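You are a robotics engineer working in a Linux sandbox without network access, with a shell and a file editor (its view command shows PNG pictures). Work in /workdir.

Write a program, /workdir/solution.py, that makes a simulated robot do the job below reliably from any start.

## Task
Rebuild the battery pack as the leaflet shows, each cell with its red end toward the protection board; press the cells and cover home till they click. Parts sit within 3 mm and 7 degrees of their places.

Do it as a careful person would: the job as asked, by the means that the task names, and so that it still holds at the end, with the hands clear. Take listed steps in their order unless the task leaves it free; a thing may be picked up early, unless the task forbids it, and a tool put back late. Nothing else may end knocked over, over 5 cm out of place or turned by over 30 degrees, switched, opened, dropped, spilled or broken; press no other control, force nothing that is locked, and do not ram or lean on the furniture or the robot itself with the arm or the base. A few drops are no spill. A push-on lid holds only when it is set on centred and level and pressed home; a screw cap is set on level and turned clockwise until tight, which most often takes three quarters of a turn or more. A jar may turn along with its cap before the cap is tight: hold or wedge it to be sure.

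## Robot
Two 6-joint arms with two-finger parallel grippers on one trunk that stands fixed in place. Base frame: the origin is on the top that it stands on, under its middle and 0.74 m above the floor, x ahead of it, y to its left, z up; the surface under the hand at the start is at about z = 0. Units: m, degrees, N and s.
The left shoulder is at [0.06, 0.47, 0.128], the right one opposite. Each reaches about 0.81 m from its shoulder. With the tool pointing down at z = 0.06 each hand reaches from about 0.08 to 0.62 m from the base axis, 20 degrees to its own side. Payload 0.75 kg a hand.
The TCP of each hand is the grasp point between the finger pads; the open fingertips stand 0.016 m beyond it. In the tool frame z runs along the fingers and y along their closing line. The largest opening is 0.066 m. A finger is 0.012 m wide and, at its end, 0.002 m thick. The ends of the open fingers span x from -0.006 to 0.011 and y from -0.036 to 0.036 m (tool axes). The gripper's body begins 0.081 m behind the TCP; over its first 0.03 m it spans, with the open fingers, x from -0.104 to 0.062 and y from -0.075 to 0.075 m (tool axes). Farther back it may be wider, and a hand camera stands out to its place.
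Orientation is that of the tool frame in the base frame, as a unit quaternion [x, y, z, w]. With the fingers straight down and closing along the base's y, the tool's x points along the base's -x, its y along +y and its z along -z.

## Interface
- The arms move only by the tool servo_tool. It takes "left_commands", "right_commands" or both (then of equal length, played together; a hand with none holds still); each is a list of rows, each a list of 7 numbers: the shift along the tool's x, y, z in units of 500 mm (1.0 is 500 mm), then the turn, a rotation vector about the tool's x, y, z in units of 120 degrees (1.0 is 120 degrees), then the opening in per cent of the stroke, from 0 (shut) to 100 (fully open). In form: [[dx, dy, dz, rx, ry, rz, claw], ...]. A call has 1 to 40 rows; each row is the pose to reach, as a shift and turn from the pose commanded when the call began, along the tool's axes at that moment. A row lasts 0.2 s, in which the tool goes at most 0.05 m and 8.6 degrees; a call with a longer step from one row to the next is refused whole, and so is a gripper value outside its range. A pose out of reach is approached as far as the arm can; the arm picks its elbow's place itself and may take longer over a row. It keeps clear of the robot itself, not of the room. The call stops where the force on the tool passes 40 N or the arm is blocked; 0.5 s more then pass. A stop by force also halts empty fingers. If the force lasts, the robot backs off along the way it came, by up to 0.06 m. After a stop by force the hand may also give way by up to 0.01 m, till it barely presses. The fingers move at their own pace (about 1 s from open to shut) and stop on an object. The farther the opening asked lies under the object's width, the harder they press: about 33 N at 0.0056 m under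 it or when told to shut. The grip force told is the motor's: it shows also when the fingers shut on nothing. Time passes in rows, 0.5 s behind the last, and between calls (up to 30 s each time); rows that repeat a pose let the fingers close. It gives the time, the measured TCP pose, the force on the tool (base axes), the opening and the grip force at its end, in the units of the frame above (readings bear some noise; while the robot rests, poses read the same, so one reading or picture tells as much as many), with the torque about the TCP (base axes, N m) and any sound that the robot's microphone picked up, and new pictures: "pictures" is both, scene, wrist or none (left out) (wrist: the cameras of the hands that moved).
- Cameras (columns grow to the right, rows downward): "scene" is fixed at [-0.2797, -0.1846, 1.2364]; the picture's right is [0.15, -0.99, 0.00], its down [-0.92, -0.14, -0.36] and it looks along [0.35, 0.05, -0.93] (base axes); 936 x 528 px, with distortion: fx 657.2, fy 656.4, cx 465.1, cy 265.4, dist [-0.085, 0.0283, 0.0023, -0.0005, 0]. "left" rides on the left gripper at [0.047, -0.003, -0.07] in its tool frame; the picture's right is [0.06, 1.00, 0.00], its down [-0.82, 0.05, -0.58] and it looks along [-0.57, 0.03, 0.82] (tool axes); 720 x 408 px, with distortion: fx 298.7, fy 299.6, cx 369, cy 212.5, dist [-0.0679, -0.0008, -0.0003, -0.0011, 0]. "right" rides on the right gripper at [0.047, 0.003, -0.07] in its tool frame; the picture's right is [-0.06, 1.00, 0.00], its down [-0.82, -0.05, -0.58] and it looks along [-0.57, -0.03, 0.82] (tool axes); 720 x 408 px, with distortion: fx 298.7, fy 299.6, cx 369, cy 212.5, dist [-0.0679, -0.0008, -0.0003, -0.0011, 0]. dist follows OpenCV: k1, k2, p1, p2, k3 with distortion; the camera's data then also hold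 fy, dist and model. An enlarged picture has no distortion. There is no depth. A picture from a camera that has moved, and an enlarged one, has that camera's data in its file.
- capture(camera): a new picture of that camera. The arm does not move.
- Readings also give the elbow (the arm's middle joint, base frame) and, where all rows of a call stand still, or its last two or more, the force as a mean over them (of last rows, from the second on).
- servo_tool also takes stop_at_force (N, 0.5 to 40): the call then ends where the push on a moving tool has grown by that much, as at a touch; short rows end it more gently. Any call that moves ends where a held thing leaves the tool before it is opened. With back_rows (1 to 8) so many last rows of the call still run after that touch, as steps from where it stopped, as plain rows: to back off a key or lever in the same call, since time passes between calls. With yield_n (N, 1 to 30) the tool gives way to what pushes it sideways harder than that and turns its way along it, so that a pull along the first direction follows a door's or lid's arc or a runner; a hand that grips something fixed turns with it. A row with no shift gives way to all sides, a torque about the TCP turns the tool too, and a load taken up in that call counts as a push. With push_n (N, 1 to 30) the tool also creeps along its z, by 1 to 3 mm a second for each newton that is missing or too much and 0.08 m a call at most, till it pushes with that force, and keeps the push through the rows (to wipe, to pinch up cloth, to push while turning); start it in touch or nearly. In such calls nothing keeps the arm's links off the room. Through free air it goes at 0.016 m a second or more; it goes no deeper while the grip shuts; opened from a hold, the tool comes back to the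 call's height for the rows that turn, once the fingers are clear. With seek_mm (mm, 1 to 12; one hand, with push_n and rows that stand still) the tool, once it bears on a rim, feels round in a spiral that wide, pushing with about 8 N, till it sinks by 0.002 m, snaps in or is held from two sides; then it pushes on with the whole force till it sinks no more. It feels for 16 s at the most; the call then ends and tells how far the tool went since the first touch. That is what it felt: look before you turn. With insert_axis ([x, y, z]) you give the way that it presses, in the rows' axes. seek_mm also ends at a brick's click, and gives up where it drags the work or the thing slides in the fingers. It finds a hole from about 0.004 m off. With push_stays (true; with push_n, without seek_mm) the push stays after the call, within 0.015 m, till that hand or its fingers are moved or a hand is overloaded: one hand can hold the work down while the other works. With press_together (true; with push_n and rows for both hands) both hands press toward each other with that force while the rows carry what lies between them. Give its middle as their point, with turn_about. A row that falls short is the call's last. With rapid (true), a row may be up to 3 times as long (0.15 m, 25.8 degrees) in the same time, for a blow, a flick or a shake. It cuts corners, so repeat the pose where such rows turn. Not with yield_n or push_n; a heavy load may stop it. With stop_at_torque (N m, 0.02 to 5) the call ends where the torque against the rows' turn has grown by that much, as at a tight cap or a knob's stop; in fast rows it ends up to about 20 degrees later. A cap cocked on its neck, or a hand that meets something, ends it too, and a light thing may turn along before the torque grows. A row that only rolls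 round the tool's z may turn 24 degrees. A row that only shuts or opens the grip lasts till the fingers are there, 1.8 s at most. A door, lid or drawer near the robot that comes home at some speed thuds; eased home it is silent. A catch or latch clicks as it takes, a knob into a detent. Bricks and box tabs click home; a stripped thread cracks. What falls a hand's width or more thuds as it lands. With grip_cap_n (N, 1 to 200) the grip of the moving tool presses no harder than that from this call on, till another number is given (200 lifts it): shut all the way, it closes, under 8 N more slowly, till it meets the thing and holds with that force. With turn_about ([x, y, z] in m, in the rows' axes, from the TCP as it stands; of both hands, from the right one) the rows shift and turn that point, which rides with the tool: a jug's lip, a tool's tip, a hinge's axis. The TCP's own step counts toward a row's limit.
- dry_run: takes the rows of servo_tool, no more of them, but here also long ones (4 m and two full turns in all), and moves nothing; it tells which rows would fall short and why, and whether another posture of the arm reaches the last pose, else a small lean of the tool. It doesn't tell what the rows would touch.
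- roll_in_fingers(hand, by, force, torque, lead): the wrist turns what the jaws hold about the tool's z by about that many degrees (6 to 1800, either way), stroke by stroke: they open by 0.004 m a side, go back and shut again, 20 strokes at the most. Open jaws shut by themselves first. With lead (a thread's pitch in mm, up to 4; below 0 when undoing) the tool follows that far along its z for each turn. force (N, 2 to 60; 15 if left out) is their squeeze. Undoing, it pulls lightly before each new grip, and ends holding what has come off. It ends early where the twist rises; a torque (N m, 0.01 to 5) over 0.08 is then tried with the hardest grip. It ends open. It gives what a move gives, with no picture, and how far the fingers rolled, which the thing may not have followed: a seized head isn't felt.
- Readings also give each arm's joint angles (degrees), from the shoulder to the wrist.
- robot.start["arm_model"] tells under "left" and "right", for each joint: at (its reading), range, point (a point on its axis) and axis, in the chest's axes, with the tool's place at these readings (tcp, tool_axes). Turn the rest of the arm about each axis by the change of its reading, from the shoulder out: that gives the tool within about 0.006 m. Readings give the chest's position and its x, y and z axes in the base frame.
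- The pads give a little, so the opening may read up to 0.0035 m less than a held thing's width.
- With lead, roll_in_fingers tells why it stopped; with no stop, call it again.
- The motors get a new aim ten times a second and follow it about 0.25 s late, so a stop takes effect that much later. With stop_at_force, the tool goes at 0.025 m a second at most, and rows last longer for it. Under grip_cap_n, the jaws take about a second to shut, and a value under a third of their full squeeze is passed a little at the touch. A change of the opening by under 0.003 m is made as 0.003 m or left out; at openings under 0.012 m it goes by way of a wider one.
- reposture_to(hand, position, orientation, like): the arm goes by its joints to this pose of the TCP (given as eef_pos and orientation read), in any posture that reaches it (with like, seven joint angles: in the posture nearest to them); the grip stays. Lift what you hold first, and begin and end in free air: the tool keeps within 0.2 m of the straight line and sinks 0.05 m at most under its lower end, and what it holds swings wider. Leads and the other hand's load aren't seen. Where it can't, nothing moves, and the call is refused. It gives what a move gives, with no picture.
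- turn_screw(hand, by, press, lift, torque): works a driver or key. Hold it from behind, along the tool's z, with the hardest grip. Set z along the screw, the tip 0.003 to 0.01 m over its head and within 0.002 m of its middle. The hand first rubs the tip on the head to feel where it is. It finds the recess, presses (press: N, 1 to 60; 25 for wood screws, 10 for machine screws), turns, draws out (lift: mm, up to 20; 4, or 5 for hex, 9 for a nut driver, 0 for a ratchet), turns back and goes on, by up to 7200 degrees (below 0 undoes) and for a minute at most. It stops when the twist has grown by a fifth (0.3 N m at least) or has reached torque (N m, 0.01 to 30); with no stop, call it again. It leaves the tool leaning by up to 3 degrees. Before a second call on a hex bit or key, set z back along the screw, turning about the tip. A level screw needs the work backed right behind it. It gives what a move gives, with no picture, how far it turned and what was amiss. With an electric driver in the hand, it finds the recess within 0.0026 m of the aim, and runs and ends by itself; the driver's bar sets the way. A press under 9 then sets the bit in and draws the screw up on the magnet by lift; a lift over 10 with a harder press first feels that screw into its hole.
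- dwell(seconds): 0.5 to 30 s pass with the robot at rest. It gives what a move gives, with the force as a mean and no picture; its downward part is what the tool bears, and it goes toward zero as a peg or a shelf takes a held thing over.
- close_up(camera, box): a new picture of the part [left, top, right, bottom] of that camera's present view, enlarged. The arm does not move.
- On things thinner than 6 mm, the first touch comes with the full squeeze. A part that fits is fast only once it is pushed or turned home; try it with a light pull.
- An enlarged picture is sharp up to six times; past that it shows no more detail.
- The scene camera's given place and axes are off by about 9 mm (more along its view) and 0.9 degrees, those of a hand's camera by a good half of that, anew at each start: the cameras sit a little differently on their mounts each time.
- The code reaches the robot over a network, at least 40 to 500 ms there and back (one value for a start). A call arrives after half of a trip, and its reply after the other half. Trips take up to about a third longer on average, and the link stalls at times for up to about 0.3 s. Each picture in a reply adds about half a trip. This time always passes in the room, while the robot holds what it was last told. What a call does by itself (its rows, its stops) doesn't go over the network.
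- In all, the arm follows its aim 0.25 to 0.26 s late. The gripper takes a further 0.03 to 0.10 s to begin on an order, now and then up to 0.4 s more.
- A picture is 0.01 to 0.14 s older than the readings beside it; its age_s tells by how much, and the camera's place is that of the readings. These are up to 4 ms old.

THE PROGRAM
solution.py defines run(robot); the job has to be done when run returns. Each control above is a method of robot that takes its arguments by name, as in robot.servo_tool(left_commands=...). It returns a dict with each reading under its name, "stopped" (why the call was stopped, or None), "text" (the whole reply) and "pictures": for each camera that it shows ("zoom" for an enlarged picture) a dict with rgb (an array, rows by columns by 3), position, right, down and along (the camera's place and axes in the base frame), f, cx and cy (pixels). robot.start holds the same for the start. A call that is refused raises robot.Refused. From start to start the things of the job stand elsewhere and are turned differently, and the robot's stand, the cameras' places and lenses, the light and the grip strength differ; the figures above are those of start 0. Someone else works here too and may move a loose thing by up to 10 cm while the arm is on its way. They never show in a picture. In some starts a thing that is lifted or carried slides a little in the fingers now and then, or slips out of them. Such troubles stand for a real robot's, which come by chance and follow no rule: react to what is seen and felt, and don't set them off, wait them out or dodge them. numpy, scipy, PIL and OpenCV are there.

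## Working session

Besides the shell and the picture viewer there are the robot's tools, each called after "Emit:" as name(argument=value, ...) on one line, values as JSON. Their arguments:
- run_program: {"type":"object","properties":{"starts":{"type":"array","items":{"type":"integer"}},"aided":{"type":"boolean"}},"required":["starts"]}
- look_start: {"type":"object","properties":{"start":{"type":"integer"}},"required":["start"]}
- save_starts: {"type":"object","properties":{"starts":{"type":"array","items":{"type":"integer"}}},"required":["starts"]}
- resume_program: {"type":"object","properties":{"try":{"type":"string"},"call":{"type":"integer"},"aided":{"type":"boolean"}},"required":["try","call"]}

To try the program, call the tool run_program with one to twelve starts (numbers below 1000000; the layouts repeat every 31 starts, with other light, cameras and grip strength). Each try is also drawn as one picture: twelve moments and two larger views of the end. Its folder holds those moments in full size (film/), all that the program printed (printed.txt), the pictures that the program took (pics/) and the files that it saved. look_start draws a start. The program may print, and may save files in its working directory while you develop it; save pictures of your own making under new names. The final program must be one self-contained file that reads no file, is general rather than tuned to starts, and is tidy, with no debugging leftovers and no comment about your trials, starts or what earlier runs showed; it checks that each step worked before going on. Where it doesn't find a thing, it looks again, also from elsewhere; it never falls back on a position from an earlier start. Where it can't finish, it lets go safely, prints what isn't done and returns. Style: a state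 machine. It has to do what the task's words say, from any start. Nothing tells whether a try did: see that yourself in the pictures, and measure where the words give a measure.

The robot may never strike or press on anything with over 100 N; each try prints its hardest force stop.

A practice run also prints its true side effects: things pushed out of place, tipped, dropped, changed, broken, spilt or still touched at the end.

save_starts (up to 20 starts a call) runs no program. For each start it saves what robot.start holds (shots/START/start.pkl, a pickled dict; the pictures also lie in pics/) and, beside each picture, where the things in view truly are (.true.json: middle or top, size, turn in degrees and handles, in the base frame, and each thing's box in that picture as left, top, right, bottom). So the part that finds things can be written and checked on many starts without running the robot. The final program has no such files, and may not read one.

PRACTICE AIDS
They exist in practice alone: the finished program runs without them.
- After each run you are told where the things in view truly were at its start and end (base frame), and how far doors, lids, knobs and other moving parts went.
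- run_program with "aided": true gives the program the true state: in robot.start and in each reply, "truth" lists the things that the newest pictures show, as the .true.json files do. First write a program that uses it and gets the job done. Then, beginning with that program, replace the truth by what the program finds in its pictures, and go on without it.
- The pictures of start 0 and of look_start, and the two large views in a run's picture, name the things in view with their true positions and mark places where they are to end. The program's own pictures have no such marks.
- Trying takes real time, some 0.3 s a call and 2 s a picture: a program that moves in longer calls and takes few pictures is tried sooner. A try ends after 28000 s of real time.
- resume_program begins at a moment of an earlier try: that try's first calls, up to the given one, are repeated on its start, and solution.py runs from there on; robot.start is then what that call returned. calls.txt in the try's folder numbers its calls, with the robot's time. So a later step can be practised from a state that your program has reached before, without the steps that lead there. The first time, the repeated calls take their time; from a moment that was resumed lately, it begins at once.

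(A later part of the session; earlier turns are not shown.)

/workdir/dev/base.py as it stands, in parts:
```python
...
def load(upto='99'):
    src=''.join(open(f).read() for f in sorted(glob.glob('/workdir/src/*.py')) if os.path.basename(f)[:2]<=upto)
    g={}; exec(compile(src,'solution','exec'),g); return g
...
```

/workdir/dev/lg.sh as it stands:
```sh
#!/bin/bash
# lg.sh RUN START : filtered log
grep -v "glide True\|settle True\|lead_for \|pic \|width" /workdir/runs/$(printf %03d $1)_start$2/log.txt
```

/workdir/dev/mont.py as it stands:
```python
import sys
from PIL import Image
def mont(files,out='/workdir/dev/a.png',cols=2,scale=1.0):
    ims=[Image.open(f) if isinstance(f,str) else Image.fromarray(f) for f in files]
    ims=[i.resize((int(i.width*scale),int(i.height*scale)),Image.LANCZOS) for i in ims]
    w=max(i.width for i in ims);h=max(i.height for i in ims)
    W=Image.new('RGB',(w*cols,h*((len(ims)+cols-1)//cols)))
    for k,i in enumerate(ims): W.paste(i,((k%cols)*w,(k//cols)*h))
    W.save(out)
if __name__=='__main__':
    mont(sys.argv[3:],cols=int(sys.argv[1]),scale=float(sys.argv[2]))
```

Emit:
run_program(starts=[91,70,71,73,74,76,77,78,80,81,82,83])

```text
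start 91: the program ran to its end; ended at 0 s after 0 calls; force stops 0; side effects: none; picture: runs/018_start91/film.png
truly, at the start (base frame, m): green protection board middle [0.049, -0.082, 0.013], turned -81.0 degrees; green cell middle [0.101, 0.25, 0.015], turned -90.0 degrees; green cell middle [0.101, 0.15, 0.015], turned 90.0 degrees; green cell middle [-0.004, 0.095, 0.009], turned 117.0 degrees; green cell middle [0.101, -0.05, 0.015], turned 90.0 degrees; green cell middle [0.183, 0.28, 0.015], turned 90.0 degrees; green cell middle [0.292, 0.289, 0.014], turned -91.0 degrees; battery cover middle [0.271, 0.08, 0.014], turned -90.0 degrees; battery leaflet middle [0.432, 0.063, 0.133], turned -88.0 degrees; battery shell middle [0.183, 0.1, 0.019], turned -90.0 degrees; beige kit board middle [0.183, 0.1, 0.006], turned -90.0 degrees; yellow cloth middle [0.296, 0.496, 0.023], its own corners [[0.317, 0.385, 0.005], [0.327, 0.499, 0.005], [0.217, 0.572, 0.005], [0.351, 0.464, 0.005]], 21% lying open; grey tray middle [0.288, 0.475, 0.02], turned -90.0 degrees
truly, at the end (base frame, m): green protection board middle [0.049, -0.082, 0.013], turned -81.0 degrees; green cell middle [0.101, 0.25, 0.015], turned -90.0 degrees; green cell middle [0.101, 0.15, 0.015], turned 90.0 degrees; green cell middle [-0.004, 0.095, 0.009], turned 117.0 degrees; green cell middle [0.101, -0.05, 0.015], turned 90.0 degrees; green cell middle [0.183, 0.28, 0.015], turned 90.0 degrees; green cell middle [0.292, 0.289, 0.014], turned -91.0 degrees; battery cover middle [0.271, 0.08, 0.014], turned -90.0 degrees; battery leaflet middle [0.432, 0.063, 0.133], turned -88.0 degrees; battery shell middle [0.183, 0.1, 0.019], turned -90.0 degrees; beige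 kit board middle [0.183, 0.1, 0.006], turned -90.0 degrees; yellow cloth middle [0.296, 0.496, 0.023], its own corners [[0.317, 0.385, 0.005], [0.327, 0.499, 0.005], [0.217, 0.572, 0.005], [0.351, 0.464, 0.005]], 21% lying open; grey tray middle [0.288, 0.475, 0.02], turned -90.0 degrees
                                                                ~~^^^
  File "solution.py", line 1724, in <lambda>
    _F = lambda s: np.array(_J[0].robot.last[s.side + '_ft_force'])
                            ~~~~~~~~~~~~~~~~^^^^^^^^^^^^^^^^^^^^^^
TypeError: 'NoneType' object is not subscriptable

 0 pics 0 calls

start 70: the program ran to its end; ended at 638 s after 401 calls; force stops 0; side effects: none; picture: runs/018_start70/film.png
truly, at the start (base frame, m): green protection board middle [0.213, -0.281, 0.013], turned 31.0 degrees; green cell middle [0.151, 0.1, 0.015], turned -90.0 degrees; green cell middle [0.117, 0.021, 0.014], turned -48.0 degrees; green cell middle [0.149, -0.161, 0.014], turned 21.0 degrees; green cell middle [0.115, -0.223, 0.014], turned 136.0 degrees; green cell middle [0.233, 0.13, 0.015], turned 90.0 degrees; green cell middle [0.316, 0.132, 0.014], turned -147.0 degrees; battery cover middle [0.321, -0.07, 0.014], turned -90.0 degrees; battery shell middle [0.233, -0.05, 0.019], turned -90.0 degrees; beige kit board middle [0.233, -0.05, 0.006], turned -90.0 degrees; battery leaflet middle [0.48, -0.063, 0.133], turned -92.0 degrees; grey tray middle [0.338, 0.325, 0.02], turned -90.0 degrees; yellow cloth middle [0.346, 0.347, 0.023], its own corners [[0.367, 0.235, 0.005], [0.377, 0.349, 0.005], [0.267, 0.422, 0.005], [0.401, 0.314, 0.005]], 21% lying open
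truly, at the end (base frame, m): green protection board middle [0.233, -0.154, 0.028], turned 90.0 degrees; green cell middle [0.248, -0.037, 0.026], turned -90.0 degrees; green cell middle [0.248, -0.106, 0.026], turned -91.0 degrees; green cell middle [0.248, 0.032, 0.026], turned -90.0 degrees; green cell middle [0.218, -0.037, 0.026], turned -90.0 degrees; battery cover middle [0.233, -0.05, 0.029], turned -90.0 degrees; yellow cloth middle [0.344, 0.352, 0.023], its own corners [[0.362, 0.24, 0.005], [0.375, 0.354, 0.005], [0.266, 0.429, 0.005], [0.398, 0.318, 0.005]], 21% lying open; grey tray middle [0.335, 0.331, 0.02], turned -91.0 degrees
The pack is assembled.
be su ca ca se ch ch ch re su se ch pr ch lo ch pr ch lo ch pr ch pr ch lo ch pr ch pr ch in ta pr ch fi  57 pics 401 calls

start 71: the program ran to its end; ended at 159 s after 87 calls; force stops 0; side effects: none; picture: runs/018_start71/film.png
truly, at the start (base frame, m): green protection board middle [0.085, -0.247, 0.01], turned -136.0 degrees; green cell middle [0.151, 0.1, 0.015], turned -90.0 degrees; green cell middle [0.111, 0.007, 0.014], turned 18.0 degrees; green cell middle [0.137, -0.06, 0.016], turned -36.0 degrees; green cell middle [0.137, -0.208, 0.014], turned -179.0 degrees; green cell middle [0.233, 0.118, 0.014], turned 9.0 degrees; green cell middle [0.339, 0.124, 0.014], turned 135.0 degrees; battery cover middle [0.321, -0.07, 0.014], turned -90.0 degrees; battery shell middle [0.233, -0.05, 0.019], turned -90.0 degrees; beige kit board middle [0.233, -0.05, 0.006], turned -90.0 degrees; battery leaflet middle [0.478, -0.05, 0.133], turned -90.0 degrees; grey tray middle [0.338, 0.325, 0.02], turned -90.0 degrees; yellow cloth middle [0.346, 0.346, 0.023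], its own corners [[0.367, 0.235, 0.005], [0.377, 0.349, 0.005], [0.267, 0.422, 0.005], [0.401, 0.314, 0.005]], 21% lying open
truly, at the end (base frame, m): green protection board middle [-0.012, -0.268, 0.01], turned -133.0 degrees; green cell middle [0.151, 0.1, 0.015], turned -90.0 degrees; green cell middle [0.111, 0.007, 0.014], turned 18.0 degrees; green cell middle [0.137, -0.06, 0.016], turned -36.0 degrees; green cell middle [0.137, -0.208, 0.014], turned -179.0 degrees; green cell middle [0.233, 0.118, 0.014], turned 9.0 degrees; green cell middle [0.339, 0.124, 0.014], turned 135.0 degrees; battery cover middle [0.321, -0.07, 0.014], turned -90.0 degrees; yellow cloth middle [0.346, 0.346, 0.023], its own corners [[0.367, 0.235, 0.005], [0.377, 0.349, 0.005], [0.267, 0.422, 0.005], [0.401, 0.314, 0.005]], 21% lying open; grey tray middle [0.338, 0.325, 0.02], turned -90.0 degrees
Stopped because the protection board took too many tries. Not done: protection board, cell 1 of the far row, cell 2 of the far row, cell 3 of the far row, cell 1 of the near row, cell 2 of the near row, cell 3 of the near row, cover.
be su ca ca se ch lo su se ch re ch re ch re ch re ch re ch re ch re ch re ch re ch re ch re ch fi  27 pics 87 calls

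start 73: the program ran to its end; ended at 489 s after 338 calls; force stops 0; side effects: none; picture: runs/018_start73/film.png
truly, at the start (base frame, m): green protection board middle [0.211, -0.297, 0.01], turned 164.0 degrees; green cell middle [0.124, 0.076, 0.014], turned -134.0 degrees; green cell middle [0.105, 0.009, 0.013], turned 0.0 degrees; green cell middle [0.019, -0.181, 0.009], turned 121.0 degrees; green cell middle [0.135, -0.215, 0.014], turned 44.0 degrees; green cell middle [0.233, 0.13, 0.015], turned 90.0 degrees; green cell middle [0.308, 0.13, 0.015], turned -90.0 degrees; battery cover middle [0.321, -0.07, 0.014], turned -90.0 degrees; yellow cloth middle [0.346, 0.347, 0.023], its own corners [[0.367, 0.235, 0.005], [0.377, 0.349, 0.005], [0.267, 0.422, 0.005], [0.401, 0.314, 0.005]], 21% lying open; grey tray middle [0.338, 0.325, 0.02], turned -90.0 degrees; battery leaflet middle [0.473, -0.044, 0.133], turned -91.0 degrees
truly, at the end (base frame, m): green protection board middle [0.233, -0.153, 0.028], turned 90.0 degrees; green cell middle [0.248, -0.037, 0.026], turned -90.0 degrees; battery cover middle [0.233, -0.05, 0.029], turned -90.0 degrees; yellow cloth middle [0.346, 0.347, 0.023], its own corners [[0.367, 0.235, 0.005], [0.377, 0.349, 0.005], [0.267, 0.422, 0.005], [0.401, 0.314, 0.005]], 21% lying open; grey tray middle [0.338, 0.325, 0.02], turned -90.0 degrees
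The pack is assembled.
be su ca ca se ch lo su se ch ch ch pr ch pr ch pr ch pr ch pr ch pr ch in ta ba pr ch fi  41 pics 338 calls

start 74: the program ran to its end; ended at 603 s after 372 calls; force stops 0; side effects: none; picture: runs/018_start74/film.png
truly, at the start (base frame, m): green protection board middle [0.28, -0.251, 0.01], turned 119.0 degrees; green cell middle [0.17, 0.144, 0.014], turned -85.0 degrees; green cell middle [0.201, 0.05, 0.015], turned 90.0 degrees; green cell middle [0.086, -0.006, 0.009], turned -102.0 degrees; green cell middle [0.201, -0.15, 0.015], turned 90.0 degrees; green cell middle [0.283, 0.18, 0.015], turned 90.0 degrees; green cell middle [0.361, 0.171, 0.014], turned 15.0 degrees; battery cover middle [0.371, -0.02, 0.014], turned -90.0 degrees; battery shell middle [0.283, 0.0, 0.019], turned -90.0 degrees; beige kit board middle [0.283, 0.0, 0.006], turned -90.0 degrees; battery leaflet middle [0.526, 0.002, 0.133], turned -91.0 degrees; grey tray middle [0.388, 0.375, 0.02], turned -90.0 degrees; yellow cloth middle [0.396, 0.397, 0.023], its own corners [[0.417, 0.285, 0.005], [0.427, 0.399, 0.005], [0.317, 0.472, 0.005], [0.451, 0.364, 0.005]], 21% lying open
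truly, at the end (base frame, m): green protection board middle [0.283, -0.104, 0.028], turned 90.0 degrees; green cell middle [0.298, 0.082, 0.026], turned -91.0 degrees; green cell middle [0.268, 0.082, 0.026], turned -90.0 degrees; battery cover middle [0.283, 0.0, 0.029], turned -90.0 degrees; yellow cloth middle [0.396, 0.397, 0.023], its own corners [[0.417, 0.285, 0.005], [0.427, 0.399, 0.005], [0.317, 0.472, 0.005], [0.451, 0.364, 0.005]], 21% lying open; grey tray middle [0.388, 0.375, 0.02], turned -90.0 degrees
The pack is assembled.
be su ca ca se ch ch ch pr ch pr ch pr ch pr ch pr ch pr ch in ta pr ch fi  42 pics 372 calls

start 76: the program ran to its end; ended at 681 s after 356 calls; force stops 0; side effects: none; picture: runs/018_start76/film.png
truly, at the start (base frame, m): green protection board middle [0.262, -0.301, 0.015], turned 156.0 degrees; green cell middle [0.15, 0.022, 0.009], turned 82.0 degrees; green cell middle [0.201, -0.05, 0.015], turned 90.0 degrees; green cell middle [0.201, -0.129, 0.016], turned 73.0 degrees; green cell middle [0.173, -0.27, 0.014], turned 34.0 degrees; green cell middle [0.269, 0.088, 0.014], turned 164.0 degrees; green cell middle [0.375, 0.079, 0.014], turned -3.0 degrees; battery cover middle [0.371, -0.12, 0.014], turned -90.0 degrees; yellow cloth middle [0.396, 0.297, 0.023], its own corners [[0.417, 0.185, 0.005], [0.427, 0.299, 0.005], [0.317, 0.372, 0.005], [0.451, 0.264, 0.005]], 21% lying open; grey tray middle [0.388, 0.275, 0.02], turned -90.0 degrees; battery shell middle [0.283, -0.1, 0.019], turned -90.0 degrees; beige kit board middle [0.283, -0.1, 0.006], turned -90.0 degrees; battery leaflet middle [0.528, -0.1, 0.133], turned -90.0 degrees
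truly, at the end (base frame, m): green protection board middle [0.284, -0.203, 0.028], turned 90.0 degrees; green cell middle [0.268, -0.087, 0.026], turned -89.0 degrees; green cell middle [0.298, -0.018, 0.026], turned -91.0 degrees; battery cover middle [0.283, -0.1, 0.029], turned -90.0 degrees; yellow cloth middle [0.396, 0.297, 0.023], its own corners [[0.417, 0.185, 0.005], [0.427, 0.299, 0.005], [0.317, 0.372, 0.005], [0.451, 0.264, 0.005]], 21% lying open; grey tray middle [0.388, 0.275, 0.02], turned -90.0 degrees; battery shell middle [0.283, -0.1, 0.019], turned -90.0 degrees
The pack is assembled.
be su ca ca se ch ch ch pr ch pr ch pr ch pr ch pr ch pr ch in ta pr ch fi  33 pics 356 calls

start 77: the program ran to its end; ended at 500 s after 340 calls; force stops 0; side effects: none; picture: runs/018_start77/film.png
truly, at the start (base frame, m): green protection board middle [0.102, -0.186, 0.01], turned -78.0 degrees; green cell middle [0.097, 0.216, 0.016], turned 52.0 degrees; green cell middle [0.049, 0.14, 0.009], turned -94.0 degrees; green cell middle [0.068, 0.068, 0.015], turned 12.0 degrees; green cell middle [0.102, -0.114, 0.015], turned 81.0 degrees; green cell middle [0.216, 0.241, 0.014], turned 86.0 degrees; green cell middle [0.283, 0.264, 0.014], turned 175.0 degrees; battery cover middle [0.271, 0.03, 0.014], turned -90.0 degrees; battery leaflet middle [0.428, 0.05, 0.133], turned -90.0 degrees; battery shell middle [0.183, 0.05, 0.019], turned -90.0 degrees; beige kit board middle [0.183, 0.05, 0.006], turned -90.0 degrees; grey tray middle [0.288, 0.425, 0.02], turned -90.0 degrees; yellow cloth middle [0.296, 0.446, 0.023], its own corners [[0.317, 0.335, 0.005], [0.327, 0.449, 0.005], [0.217, 0.522, 0.005], [0.351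, 0.414, 0.005]], 21% lying open
truly, at the end (base frame, m): green protection board middle [0.183, -0.054, 0.028], turned -90.0 degrees; green cell middle [0.198, 0.063, 0.026], turned -90.0 degrees; battery cover middle [0.183, 0.05, 0.029], turned -90.0 degrees; yellow cloth middle [0.296, 0.446, 0.023], its own corners [[0.317, 0.335, 0.005], [0.327, 0.449, 0.005], [0.217, 0.522, 0.005], [0.351, 0.414, 0.005]], 21% lying open; grey tray middle [0.288, 0.425, 0.02], turned -90.0 degrees
The pack is assembled.
be su ca ca se ch lo su se ch ch ch pr ch pr ch pr ch pr ch pr ch pr ch in ta pr ch fi  36 pics 340 calls

start 78: the program ran to its end; ended at 580 s after 326 calls; force stops 0; side effects: none; picture: runs/018_start78/film.png
truly, at the start (base frame, m): green protection board middle [0.227, -0.291, 0.01], turned -57.0 degrees; green cell middle [0.129, 0.02, 0.009], turned -81.0 degrees; green cell middle [0.201, 0.0, 0.015], turned 90.0 degrees; green cell middle [0.202, -0.102, 0.014], turned -141.0 degrees; green cell middle [0.2, -0.181, 0.015], turned 72.0 degrees; green cell middle [0.275, 0.145, 0.016], turned 25.0 degrees; green cell middle [0.358, 0.13, 0.015], turned -90.0 degrees; battery cover middle [0.371, -0.07, 0.014], turned -90.0 degrees; battery shell middle [0.283, -0.05, 0.019], turned -90.0 degrees; battery leaflet middle [0.52, -0.078, 0.133], turned -91.0 degrees; beige kit board middle [0.283, -0.05, 0.006], turned -90.0 degrees; grey tray middle [0.388, 0.325, 0.02], turned -90.0 degrees; yellow cloth middle [0.396, 0.346, 0.023], its own corners [[0.417, 0.235, 0.005], [0.427, 0.349, 0.005], [0.317, 0.422, 0.005], [0.451, 0.314, 0.005]], 21% lying open
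truly, at the end (base frame, m): green protection board middle [0.284, -0.154, 0.028], turned -90.0 degrees; green cell middle [0.268, -0.037, 0.026], turned -90.0 degrees; green cell middle [0.298, 0.032, 0.026], turned -90.0 degrees; battery cover middle [0.283, -0.05, 0.029], turned -90.0 degrees; yellow cloth middle [0.396, 0.346, 0.023], its own corners [[0.417, 0.235, 0.005], [0.427, 0.349, 0.005], [0.317, 0.422, 0.005], [0.451, 0.314, 0.005]], 21% lying open; grey tray middle [0.388, 0.325, 0.02], turned -90.0 degrees
The pack is assembled.
be su ca ca se ch ba ch ch pr ch pr ch pr ch pr ch pr ch pr ch in ta pr ch fi  35 pics 326 calls

start 80: the program ran to its end; ended at 615 s after 335 calls; force stops 0; side effects: none; picture: runs/018_start80/film.png
truly, at the start (base frame, m): green protection board middle [0.138, -0.126, 0.013], turned -81.0 degrees; green cell middle [0.151, 0.25, 0.015], turned -90.0 degrees; green cell middle [0.087, 0.038, 0.012], turned -20.0 degrees; green cell middle [0.13, 0.007, 0.014], turned 179.0 degrees; green cell middle [0.145, -0.049, 0.014], turned 27.0 degrees; green cell middle [0.233, 0.28, 0.015], turned 90.0 degrees; green cell middle [0.311, 0.287, 0.014], turned 31.0 degrees; battery cover middle [0.321, 0.08, 0.014], turned -90.0 degrees; battery shell middle [0.233, 0.1, 0.019], turned -90.0 degrees; beige kit board middle [0.233, 0.1, 0.006], turned -90.0 degrees; battery leaflet middle [0.473, 0.09, 0.133], turned -90.0 degrees; grey tray middle [0.338, 0.475, 0.02], turned -90.0 degrees; yellow cloth middle [0.346, 0.497, 0.023], its own corners [[0.367, 0.385, 0.005], [0.377, 0.499, 0.005], [0.267, 0.572, 0.005], [0.401, 0.464, 0.005]], 21% lying open
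truly, at the end (base frame, m): green protection board middle [0.233, -0.003, 0.028], turned -90.0 degrees; green cell middle [0.248, 0.113, 0.026], turned -90.0 degrees; green cell middle [0.248, 0.044, 0.026], turned -90.0 degrees; green cell middle [0.248, 0.182, 0.026], turned -90.0 degrees; battery cover middle [0.233, 0.1, 0.029], turned -90.0 degrees; yellow cloth middle [0.346, 0.497, 0.023], its own corners [[0.367, 0.385, 0.005], [0.377, 0.499, 0.005], [0.267, 0.572, 0.005], [0.401, 0.464, 0.005]], 21% lying open; grey tray middle [0.338, 0.475, 0.02], turned -90.0 degrees; battery shell middle [0.233, 0.1, 0.019], turned -90.0 degrees
The pack is assembled.
be su ca ca se ch ch ch pr ch pr ch pr ch pr ch pr ch pr ch in ta pr ch fi  32 pics 335 calls

start 81: the program ran to its end; ended at 532 s after 341 calls; force stops 0; side effects: none; picture: runs/018_start81/film.png
truly, at the start (base frame, m): green protection board middle [0.113, -0.137, 0.013], turned 173.0 degrees; green cell middle [0.151, 0.25, 0.015], turned -90.0 degrees; green cell middle [0.073, 0.161, 0.009], turned -67.0 degrees; green cell middle [0.128, 0.051, 0.014], turned -148.0 degrees; green cell middle [0.129, -0.025, 0.014], turned 113.0 degrees; green cell middle [0.233, 0.28, 0.015], turned 90.0 degrees; green cell middle [0.308, 0.28, 0.015], turned -90.0 degrees; battery cover middle [0.321, 0.08, 0.014], turned -90.0 degrees; yellow cloth middle [0.346, 0.496, 0.023], its own corners [[0.367, 0.385, 0.005], [0.377, 0.499, 0.005], [0.267, 0.572, 0.005], [0.401, 0.464, 0.005]], 21% lying open; grey tray middle [0.338, 0.475, 0.02], turned -90.0 degrees; battery leaflet middle [0.479, 0.081, 0.133], turned -87.0 degrees; battery shell middle [0.233, 0.1,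 0.019], turned -90.0 degrees; beige kit board middle [0.233, 0.1, 0.006], turned -90.0 degrees
truly, at the end (base frame, m): green protection board middle [0.233, -0.004, 0.028], turned 90.0 degrees; green cell middle [0.248, 0.113, 0.026], turned -90.0 degrees; green cell middle [0.248, 0.182, 0.026], turned -90.0 degrees; battery cover middle [0.233, 0.1, 0.029], turned -90.0 degrees; yellow cloth middle [0.346, 0.496, 0.023], its own corners [[0.367, 0.385, 0.005], [0.377, 0.499, 0.005], [0.267, 0.572, 0.005], [0.401, 0.464, 0.005]], 21% lying open; grey tray middle [0.338, 0.475, 0.02], turned -90.0 degrees; battery shell middle [0.233, 0.1, 0.019], turned -90.0 degrees
The pack is assembled.
be su ca ca se ch ch ch pr ch pr ch pr ch pr ch pr ch pr ch in ta pr ch fi  37 pics 341 calls

start 82: the program ran to its end; ended at 562 s after 319 calls; force stops 0; side effects: none; picture: runs/018_start82/film.png
truly, at the start (base frame, m): green protection board middle [0.253, -0.246, 0.01], turned -105.0 degrees; green cell middle [0.151, 0.15, 0.015], turned -90.0 degrees; green cell middle [0.122, 0.057, 0.014], turned -42.0 degrees; green cell middle [0.126, -0.057, 0.014], turned 169.0 degrees; green cell middle [0.151, -0.15, 0.015], turned 90.0 degrees; green cell middle [0.233, 0.18, 0.015], turned 90.0 degrees; green cell middle [0.333, 0.185, 0.014], turned -168.0 degrees; battery cover middle [0.321, -0.02, 0.014], turned -90.0 degrees; battery leaflet middle [0.476, -0.074, 0.133], turned -89.0 degrees; battery shell middle [0.233, 0.0, 0.019], turned -90.0 degrees; beige kit board middle [0.233, 0.0, 0.006], turned -90.0 degrees; grey tray middle [0.338, 0.375, 0.02], turned -90.0 degrees; yellow cloth middle [0.346, 0.397, 0.023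], its own corners [[0.367, 0.285, 0.005], [0.377, 0.399, 0.005], [0.267, 0.472, 0.005], [0.401, 0.364, 0.005]], 21% lying open
truly, at the end (base frame, m): green protection board middle [0.234, -0.104, 0.028], turned -90.0 degrees; green cell middle [0.248, 0.082, 0.026], turned -90.0 degrees; green cell middle [0.218, 0.082, 0.026], turned -90.0 degrees; battery cover middle [0.233, 0.0, 0.029], turned -90.0 degrees; yellow cloth middle [0.346, 0.397, 0.023], its own corners [[0.367, 0.285, 0.005], [0.377, 0.399, 0.005], [0.267, 0.472, 0.005], [0.401, 0.364, 0.005]], 21% lying open; grey tray middle [0.338, 0.375, 0.02], turned -90.0 degrees
The pack is assembled.
be su ca ca se ch ch ch pr ch pr ch pr ch pr ch pr ch pr ch in ta pr ch fi  33 pics 319 calls

start 83: the program ran to its end; ended at 714 s after 470 calls; force stops 0; side effects: none; picture: runs/018_start83/film.png
truly, at the start (base frame, m): green protection board middle [0.203, -0.2, 0.01], turned 95.0 degrees; green cell middle [0.201, 0.2, 0.015], turned -90.0 degrees; green cell middle [0.118, 0.05, 0.009], turned 144.0 degrees; green cell middle [0.201, 0.0, 0.015], turned -90.0 degrees; green cell middle [0.201, -0.1, 0.015], turned 90.0 degrees; green cell middle [0.226, 0.22, 0.014], turned -64.0 degrees; green cell middle [0.355, 0.223, 0.014], turned -2.0 degrees; battery cover middle [0.371, 0.03, 0.014], turned -90.0 degrees; battery shell middle [0.283, 0.05, 0.019], turned -90.0 degrees; beige kit board middle [0.283, 0.05, 0.006], turned -90.0 degrees; battery leaflet middle [0.525, 0.034, 0.133], turned -93.0 degrees; grey tray middle [0.388, 0.425, 0.02], turned -90.0 degrees; yellow cloth middle [0.396, 0.447, 0.023], its own corners [[0.417, 0.335, 0.005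], [0.427, 0.449, 0.005], [0.317, 0.522, 0.005], [0.451, 0.414, 0.005]], 21% lying open
truly, at the end (base frame, m): green protection board middle [0.284, -0.054, 0.028], turned 90.0 degrees; green cell middle [0.268, 0.132, 0.026], turned -90.0 degrees; green cell middle [0.268, 0.063, 0.026], turned -91.0 degrees; green cell middle [0.298, 0.132, 0.026], turned -90.0 degrees; battery cover middle [0.283, 0.05, 0.029], turned -90.0 degrees; yellow cloth middle [0.396, 0.447, 0.023], its own corners [[0.417, 0.335, 0.005], [0.427, 0.449, 0.005], [0.317, 0.522, 0.005], [0.451, 0.414, 0.005]], 21% lying open; grey tray middle [0.388, 0.425, 0.02], turned -90.0 degrees
The pack is assembled.
be su ca ca se ch lo su se ch ba ch ch pr ch pr ch pr ch pr ch pr ch pr ch in ta ba ba ba re su se ch ta pr ch fi  58 pics 470 calls
```

```bash
cd /workdir; cat runs/018_start91/log.txt | head -40; ls runs/018_start91; echo; dev/lg.sh 18 71 | head -90
```

```text
> begin call 0
Traceback (most recent call last):
  File "solution.py", line 1732, in run
    try: j.run()
         ~~~~~^^
  File "solution.py", line 1222, in run
    state = state()
  File "solution.py", line 1689, in w
    _STATE[0] = name; t = _time.process_time(); _p('>', name, 'call', _N[0]); nxt = fn(s)
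                                                                                    ~~^^^
  File "solution.py", line 1283, in begin
    arm.parked = arm.glide(raised(arm.tool(), 20), self.parking(arm), pace=25)
                 ~~~~~~~~~^^^^^^^^^^^^^^^^^^^^^^^^^^^^^^^^^^^^^^^^^^^^^^^^^^^^
  File "solution.py", line 1722, in w
    r = fn(s, *a, **k); _p('     ', name, r, *show(s, *a)); return r
                                              ~~~~^^^^^^^
  File "solution.py", line 1726, in <lambda>
    _wrap_arm('glide', lambda s, *T: (_h(s.tool()), move(s.tool(), TIP) - move(T[-1], TIP), _F(s)))
                                                                                            ~~^^^
  File "solution.py", line 1724, in <lambda>
    _F = lambda s: np.array(_J[0].robot.last[s.side + '_ft_force'])
                            ~~~~~~~~~~~~~~~~^^^^^^^^^^^^^^^^^^^^^^
TypeError: 'NoneType' object is not subscriptable

cpu {}
film
film.png
log.pkl
log.txt
pics
printed.txt
solution.py
time.pkl

> begin call 0
   find_shell (222.9 -30.7 17.2|y-90.8 p-0.6 r-0.2) 0.80/771(e0.76/277) 0.44/766(e0.06/277) 0.37/771(e0.04/276)
> survey call 4
   find_fixture (0.1 148.3 0.3|y-0.1 p-0.1 r-0.1) 1.00/411(e1.00/171)
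   find_fixture (-378.1 106.7 0.0|y-0.4 p0.0 r-0.0) 0.56/270(e0.45/117)
   find_shell (0.2 -0.5 1.6|y0.0 p-0.1 r-0.2) 0.81/798(e0.78/275) 0.43/795(e0.07/274) 0.40/795(e0.09/274)
   loose ce(159.1 -96.2 14.1|y-88.7 p-0.0 r-0.0) ce(9.7 -94.8 14.1|y55.2 p-0.0 r0.0) ce(-150.4 -81.7 14.1|y-0.0 p-0.1 r-0.0) ce(-57.7 -120.4 9.1|y110.0 p0.0 r0.0) ce(-169.4 -0.2 14.1|y98.7 p-0.0 r0.0) ce(-175.9 107.3 14.1|y-133.6 p0.0 r0.0) co(20.0 88.8 4.8|y0.0 p-0.0 r-0.1) pr(198.0 -148.3 -0.0|y-136.5 p-0.0 r-0.0)
> calibrate call 6
   fit_fingertips [-5.8 -9.2 88.3] 0.92/190(e0.90/166)
   fit_shell [10.4 19.2 -1.3  3.9  0.3 -1.3] 0.93/600(e0.74/121)
   fit_fingertips [-5.8 -9.2 88.2] 0.95/191(e0.95/167)
   fit_shell [ 0.6 -0.7 -1.6  0.7 -0.8  0. ] 0.85/589(e0.73/135)
   fit_fingertips [-5.7 -9.2 88.2] 1.00/190(e1.00/166)
   fit_shell [-0.7 -1.5 -0.5  0.4  0.6  0.1] 0.92/757(e0.75/141)
   fit_fingertips [-5.7 -9.2 88.3] 1.00/191(e1.00/167)
   fit_shell [-0.3  0.8 -0.7 -0.2 -0.1 -0.1] 0.95/532(e0.78/121)
   fit_fingertips [-5.7 -9.2 88.1] 1.00/191(e1.00/167)
   fit_shell [-0.5 -0.   0.1  0.2 -0.2 -0. ] 0.94/556(e0.83/152)
   x [-2.3 16.6  0.1 -0.  -0.  -0.6 -1.  -0.5  0.2  4.   1.9 -4.1  5.9 -4.7  8.3 -0.3  0.2 -0.1  0.   0.   0.   0.   0.   0.   0.   0.   0.   0.   0.   0. ] res 1.15
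> calibrate call 23
   fit_fingertips [ -1.4 -12.4  94. ] 1.00/171(e1.00/149)
   fit_shell [ 7.   7.7 -0.5 -0.6 -0.   1.2] 0.91/556(e0.65/84)
   fit_fingertips [ -1.4 -12.4  94. ] 1.00/170(e1.00/148)
   fit_shell [-1.  -1.5 -2.   0.6  0.2  0.1] 0.89/555(e0.63/102)
   fit_fingertips [ -1.4 -12.4  94. ] 1.00/170(e1.00/148)
   fit_shell [ 1.5  0.6  0.9  0.1  0.  -0.2] 0.94/683(e0.69/108)
   fit_fingertips [ -1.4 -12.4  94. ] 1.00/170(e1.00/148)
   fit_shell [-0.  -0.6 -1.1  0.6  0.2  0.3] 0.95/477(e0.75/105)
   fit_fingertips [ -1.5 -12.4  93.9] 1.00/171(e1.00/149)
   fit_shell [ 0.7  0.2  0.3 -0.2  0.3  0. ] 0.95/534(e0.85/160)
   x [-10.   18.3   0.1  -0.   -0.   -0.1  -2.1  -0.6   0.3   4.    1.9  -4.6   5.8  -4.7   8.3  -0.3   0.3  -0.1  -0.5  -0.5   0.6   0.4   0.   -2.1   0.4  -0.6   1.3  -0.1  -0.1   0.1] res 1.59
> search call 42
   loose ce(159.1 -96.2 14.1|y-88.7 p-0.0 r-0.0) ce(9.7 -94.8 14.1|y55.2 p-0.0 r0.0) ce(-150.4 -81.7 14.1|y-0.0 p-0.1 r-0.0) ce(-57.7 -120.4 9.1|y110.0 p0.0 r0.0) ce(-169.4 -0.2 14.1|y98.7 p-0.0 r0.0) ce(-175.9 107.3 14.1|y-133.6 p0.0 r0.0) co(20.0 88.8 4.8|y0.0 p-0.0 r-0.1) pr(198.0 -148.3 -0.0|y-136.5 p-0.0 r-0.0)
> choose call 42
   plan protection board right 4.80 (198.0 -148.3 -0.0|y-136.5 p-0.0 r-0.0) (198.0 -148.3 9.0|t16) try 1
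> approach call 42
   refine_part None 0.02/307(e0.03/125) 0.03/316(e0.04/132) 0.01/359(e0.02/125) 0.03/281(e0.03/114) 0.02/284(e0.02/129)
   plan right 4.80 (198.0 -148.3 9.0|t16)
> look_around call 48
   loose ce(159.1 -96.2 14.1|y-88.7 p-0.0 r-0.0) ce(9.7 -94.8 14.1|y55.2 p-0.0 r0.0) ce(-150.4 -81.7 14.1|y-0.0 p-0.1 r-0.0) ce(-57.7 -120.4 9.1|y110.0 p0.0 r0.0) ce(-169.4 -0.2 14.1|y98.7 p-0.0 r0.0) ce(-175.9 107.3 14.1|y-133.6 p0.0 r0.0) co(20.0 88.8 4.8|y0.0 p-0.0 r-0.1)
> survey call 50
   find_shell (0.3 -0.6 1.8|y0.0 p-0.1 r-0.2) 0.81/798(e0.81/275) 0.42/795(e0.07/274) 0.39/795(e0.09/274)
   loose ce(159.1 -96.1 14.1|y-88.6 p-0.0 r-0.0) ce(9.7 -94.9 14.1|y55.2 p-0.0 r0.0) ce(-150.4 -81.7 14.1|y-0.1 p-0.1 r-0.0) ce(-57.6 -120.4 9.1|y110.1 p0.0 r0.0) ce(-169.4 -0.3 14.1|y98.6 p-0.0 r0.0) ce(-176.0 107.5 14.1|y-133.2 p-0.0 r0.0) co(20.0 88.8 4.8|y0.0 p-0.0 r-0.1) pr(219.2 -244.7 -0.0|y-132.4 p0.0 r-0.0)
> search call 53
   loose ce(159.1 -96.1 14.1|y-88.6 p-0.0 r-0.0) ce(9.7 -94.9 14.1|y55.2 p-0.0 r0.0) ce(-150.4 -81.7 14.1|y-0.1 p-0.1 r-0.0) ce(-57.6 -120.4 9.1|y110.1 p0.0 r0.0) ce(-169.4 -0.3 14.1|y98.6 p-0.0 r0.0) ce(-176.0 107.5 14.1|y-133.2 p-0.0 r0.0) co(20.0 88.8 4.8|y0.0 p-0.0 r-0.1) pr(219.2 -244.7 -0.0|y-132.4 p0.0 r-0.0)
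> choose call 53
   plan protection board right inf (219.2 -244.7 -0.0|y-132.4 p0.0 r-0.0) (219.2 -244.7 9.0|t52) try 2
> reconsider call 53
   refine_part (216.6 -244.6 0.0|y-133.0 p-0.1 r-0.3) 0.81/258(e0.86/83)
> choose call 56
   plan protection board right inf (216.6 -244.6 0.0|y-133.0 p-0.1 r-0.3) (216.6 -244.7 9.0|t52) try 3
> reconsider call 56
   refine_part (216.7 -244.6 0.0|y-133.1 p-0.1 r-0.5) 0.83/240(e0.83/81)
> choose call 59
   plan protection board right inf (216.7 -244.6 0.0|y-133.1 p-0.1 r-0.5) (216.7 -244.7 9.0|t52) try 4
> reconsider call 59
   refine_part (216.7 -244.7 0.0|y-132.9 p-0.1 r-0.4) 0.84/236(e0.86/78)
> choose call 62
   plan protection board right inf (216.7 -244.7 0.0|y-132.9 p-0.1 r-0.4) (216.8 -244.8 9.0|t52) try 5
> reconsider call 62
   refine_part (217.2 -244.4 0.0|y-132.9 p-0.2 r-0.3) 0.80/244(e0.83/82)
> choose call 65
   plan protection board right inf (217.2 -244.4 0.0|y-132.9 p-0.2 r-0.3) (217.2 -244.5 9.0|t52) try 6
> reconsider call 65
   refine_part (216.7 -244.9 0.0|y-133.0 p-0.2 r-0.3) 0.74/240(e0.86/80) 0.73/240(e0.85/80) 0.75/240(e0.88/81)
> choose call 68
   plan protection board right inf (216.7 -244.9 0.0|y-133.0 p-0.2 r-0.3) (216.7 -245.0 9.0|t52) try 7
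> reconsider call 68
   refine_part (216.6 -244.6 0.0|y-133.0 p-0.1 r-0.6) 0.84/237(e0.85/78)
> choose call 71
   plan protection board right inf (216.6 -244.6 0.0|y-133.0 p-0.1 r-0.6) (216.7 -244.7 9.0|t52) try 8
> reconsider call 71
   refine_part (216.7 -244.5 0.0|y-133.0 p-0.1 r-0.3) 0.79/240(e0.82/79)
> choose call 74
   plan protection board right inf (216.7 -244.5 0.0|y-133.0 p-0.1 r-0.3) (216.7 -244.6 9.0|t52) try 9
> reconsider call 74
   refine_part (216.8 -244.6 0.0|y-133.0 p-0.1 r-0.5) 0.82/239(e0.82/80)
> choose call 77
   plan protection board right inf (216.8 -244.6 0.0|y-133.0 p-0.1 r-0.5) (216.9 -244.6 9.0|t52) try 10
> reconsider call 77
   refine_part (216.7 -245.0 0.0|y-133.0 p-0.1 r-0.3) 0.73/240(e0.85/79) 0.73/240(e0.84/79) 0.74/240(e0.87/78) 0.59/240(e0.65/78) 0.73/240(e0.85/79)
> choose call 80
   plan protection board right inf (216.7 -245.0 0.0|y-133.0 p-0.1 r-0.3) (216.7 -245.1 9.0|t52) try 11
> reconsider call 80
   refine_part (216.6 -244.5 0.0|y-133.1 p-0.1 r-0.5) 0.83/240(e0.80/79)
> choose call 83
   plan protection board right inf (216.6 -244.5 0.0|y-133.1 p-0.1 r-0.5) (216.7 -244.6 9.0|t52) try 12
> reconsider call 83
   refine_part (216.6 -244.8 0.0|y-132.9 p-0.1 r-0.4) 0.83/242(e0.84/81)
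> choose call 86
```

Emit:
save_starts(starts=[91])

```text
shots/91: start.pkl, pics/000_scene.true.json, pics/000_right.true.json, pics/000_left.true.json
```

View /workdir/runs/018_start71/film.png

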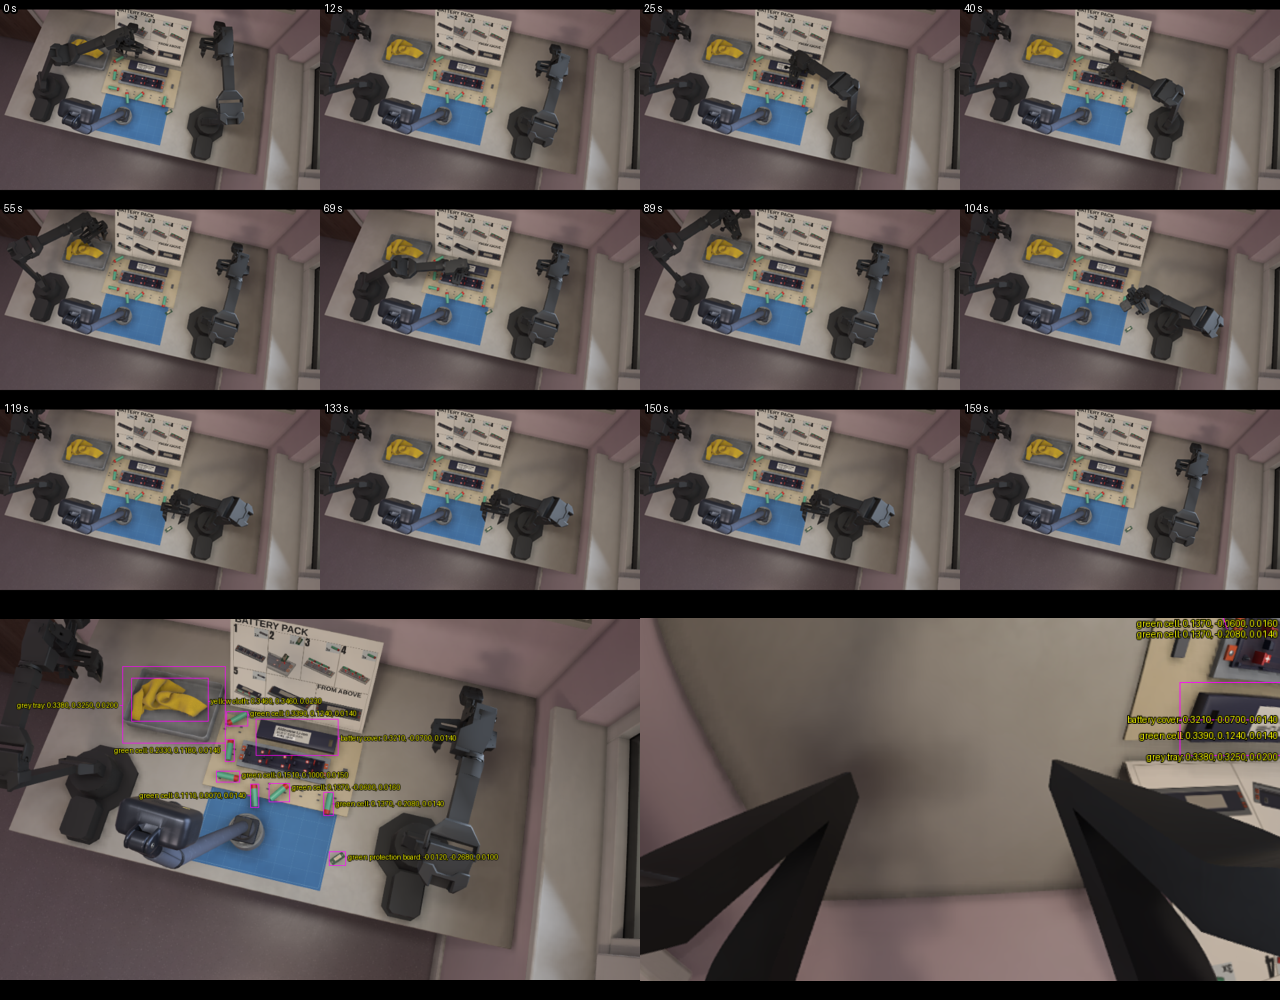

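```bash
cd /workdir; cd dev; python - <<'E'
from base import *
s=pickle.load(open('../shots/91/start.pkl','rb'))
print(s['text'][:1200])
for side in ('right','left'):
    m=s['arm_model'][side]
    for k in m: print(side,k,np.array(m[k]).tolist() if k!='x' else '')
E
```

```text
time: 0.0
left_eef_pos: [0.3001, 0.4625, 0.3014]
left_orientation: [0.001, 1.0, 0.001, -0.009]
left_ft_force: [0.2, 0.4, 0.8]
left_moment: [0.01, 0.0, 0.02]
left_gripper_width: 0.066
left_finger_force: 0.0
left_joint angles: [1.8, -20.2, 0.0, 96.5, -0.1, 104.7, 1.7]
left_elbow: [0.0119, 0.4719, 0.4301]
right_eef_pos: [0.2865, 0.0079, 0.2136]
right_orientation: [-0.005, 1.0, -0.009, -0.005]
right_ft_force: [0.6, 2.1, 0.2]
right_moment: [-0.07, 0.03, -0.03]
right_gripper_width: 0.066
right_finger_force: 0.0
right_joint angles: [64.6, 47.7, 0.0, 17.2, 0.1, 116.4, 64.0]
right_elbow: [0.1719, -0.233, 0.2859]
chest position: [0.0, 0.0001, 0.1278]
chest axes: [[1.0, 0.0, 0.0], [0.0, 1.0, 0.0], [0.0, 0.0, 1.0]]
right at [64.63, 47.69, 0.0, 17.19, 0.07, 116.43, 64.0]
right range [[-175.0, 175.0], [-104.0, 70.0], [0.0, 0.0], [2.0, 178.0], [-175.0, 175.0], [-105.0, 126.0], [-175.0, 175.0]]
right point [[0.06, -0.47, -0.048], [0.06, -0.47, 0.0], [0.06, -0.47, 0.0], [0.1722, -0.2333, 0.1579], [0.2498, -0.0697, 0.2429], [0.2886, 0.0121, 0.2853], [0.2875, 0.01, 0.1806]]
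right axis [[0.0, 0.0, 1.0], [-0.9036, 0.4284, 0.0], [0.0, 0.0, 0.0], [-0.9036, 0.4284, 0.0], [0.3879, 0.8181, 0.4246], [-0.9038, 0.4279, 0.0011], [-0.0108, -0.0201, -0.9997]]
right slides [False, False, False, False, False, False, False]
right tcp [0.2865, 0.0081, 0.0856]
right tool_axes [[-0.9999, -0.0108, 0.0102], [-0.011, 0.9997, -0.02], [-0.01, -0.0201, -0.9997]]
left at [1.85, -20.21, 0.0, 96.53, -0.08, 104.73, 1.73]
left range [[-175.0, 175.0], [-104.0, 70.0], [0.0, 0.0], [2.0, 178.0], [-175.0, 175.0], [-105.0, 126.0], [-175.0, 175.0]]
left point [[0.06, 0.47, -0.048], [0.06, 0.47, 0.0], [0.06, 0.47, 0.0], [0.0123, 0.4715, 0.3021], [0.2065, 0.4653, 0.3494], [0.3036, 0.4621, 0.3731], [0.3017, 0.4623, 0.2684]]
left axis [[0.0, 0.0, -1.0], [0.0323, 0.9995, 0.0], [0.0, 0.0, 0.0], [0.0323, 0.9995, 0.0], [-0.9711, 0.0314, -0.2366], [0.032, 0.9995, 0.0013], [0.0183, -0.0019, 0.9998]]
left slides [False, False, False, False, False, False, False]
left tcp [0.3, 0.4625, 0.1734]
left tool_axes [[-0.9998, 0.0009, 0.0175], [0.0009, 1.0, 0.0019], [-0.0175, 0.0019, -0.9998]]
```

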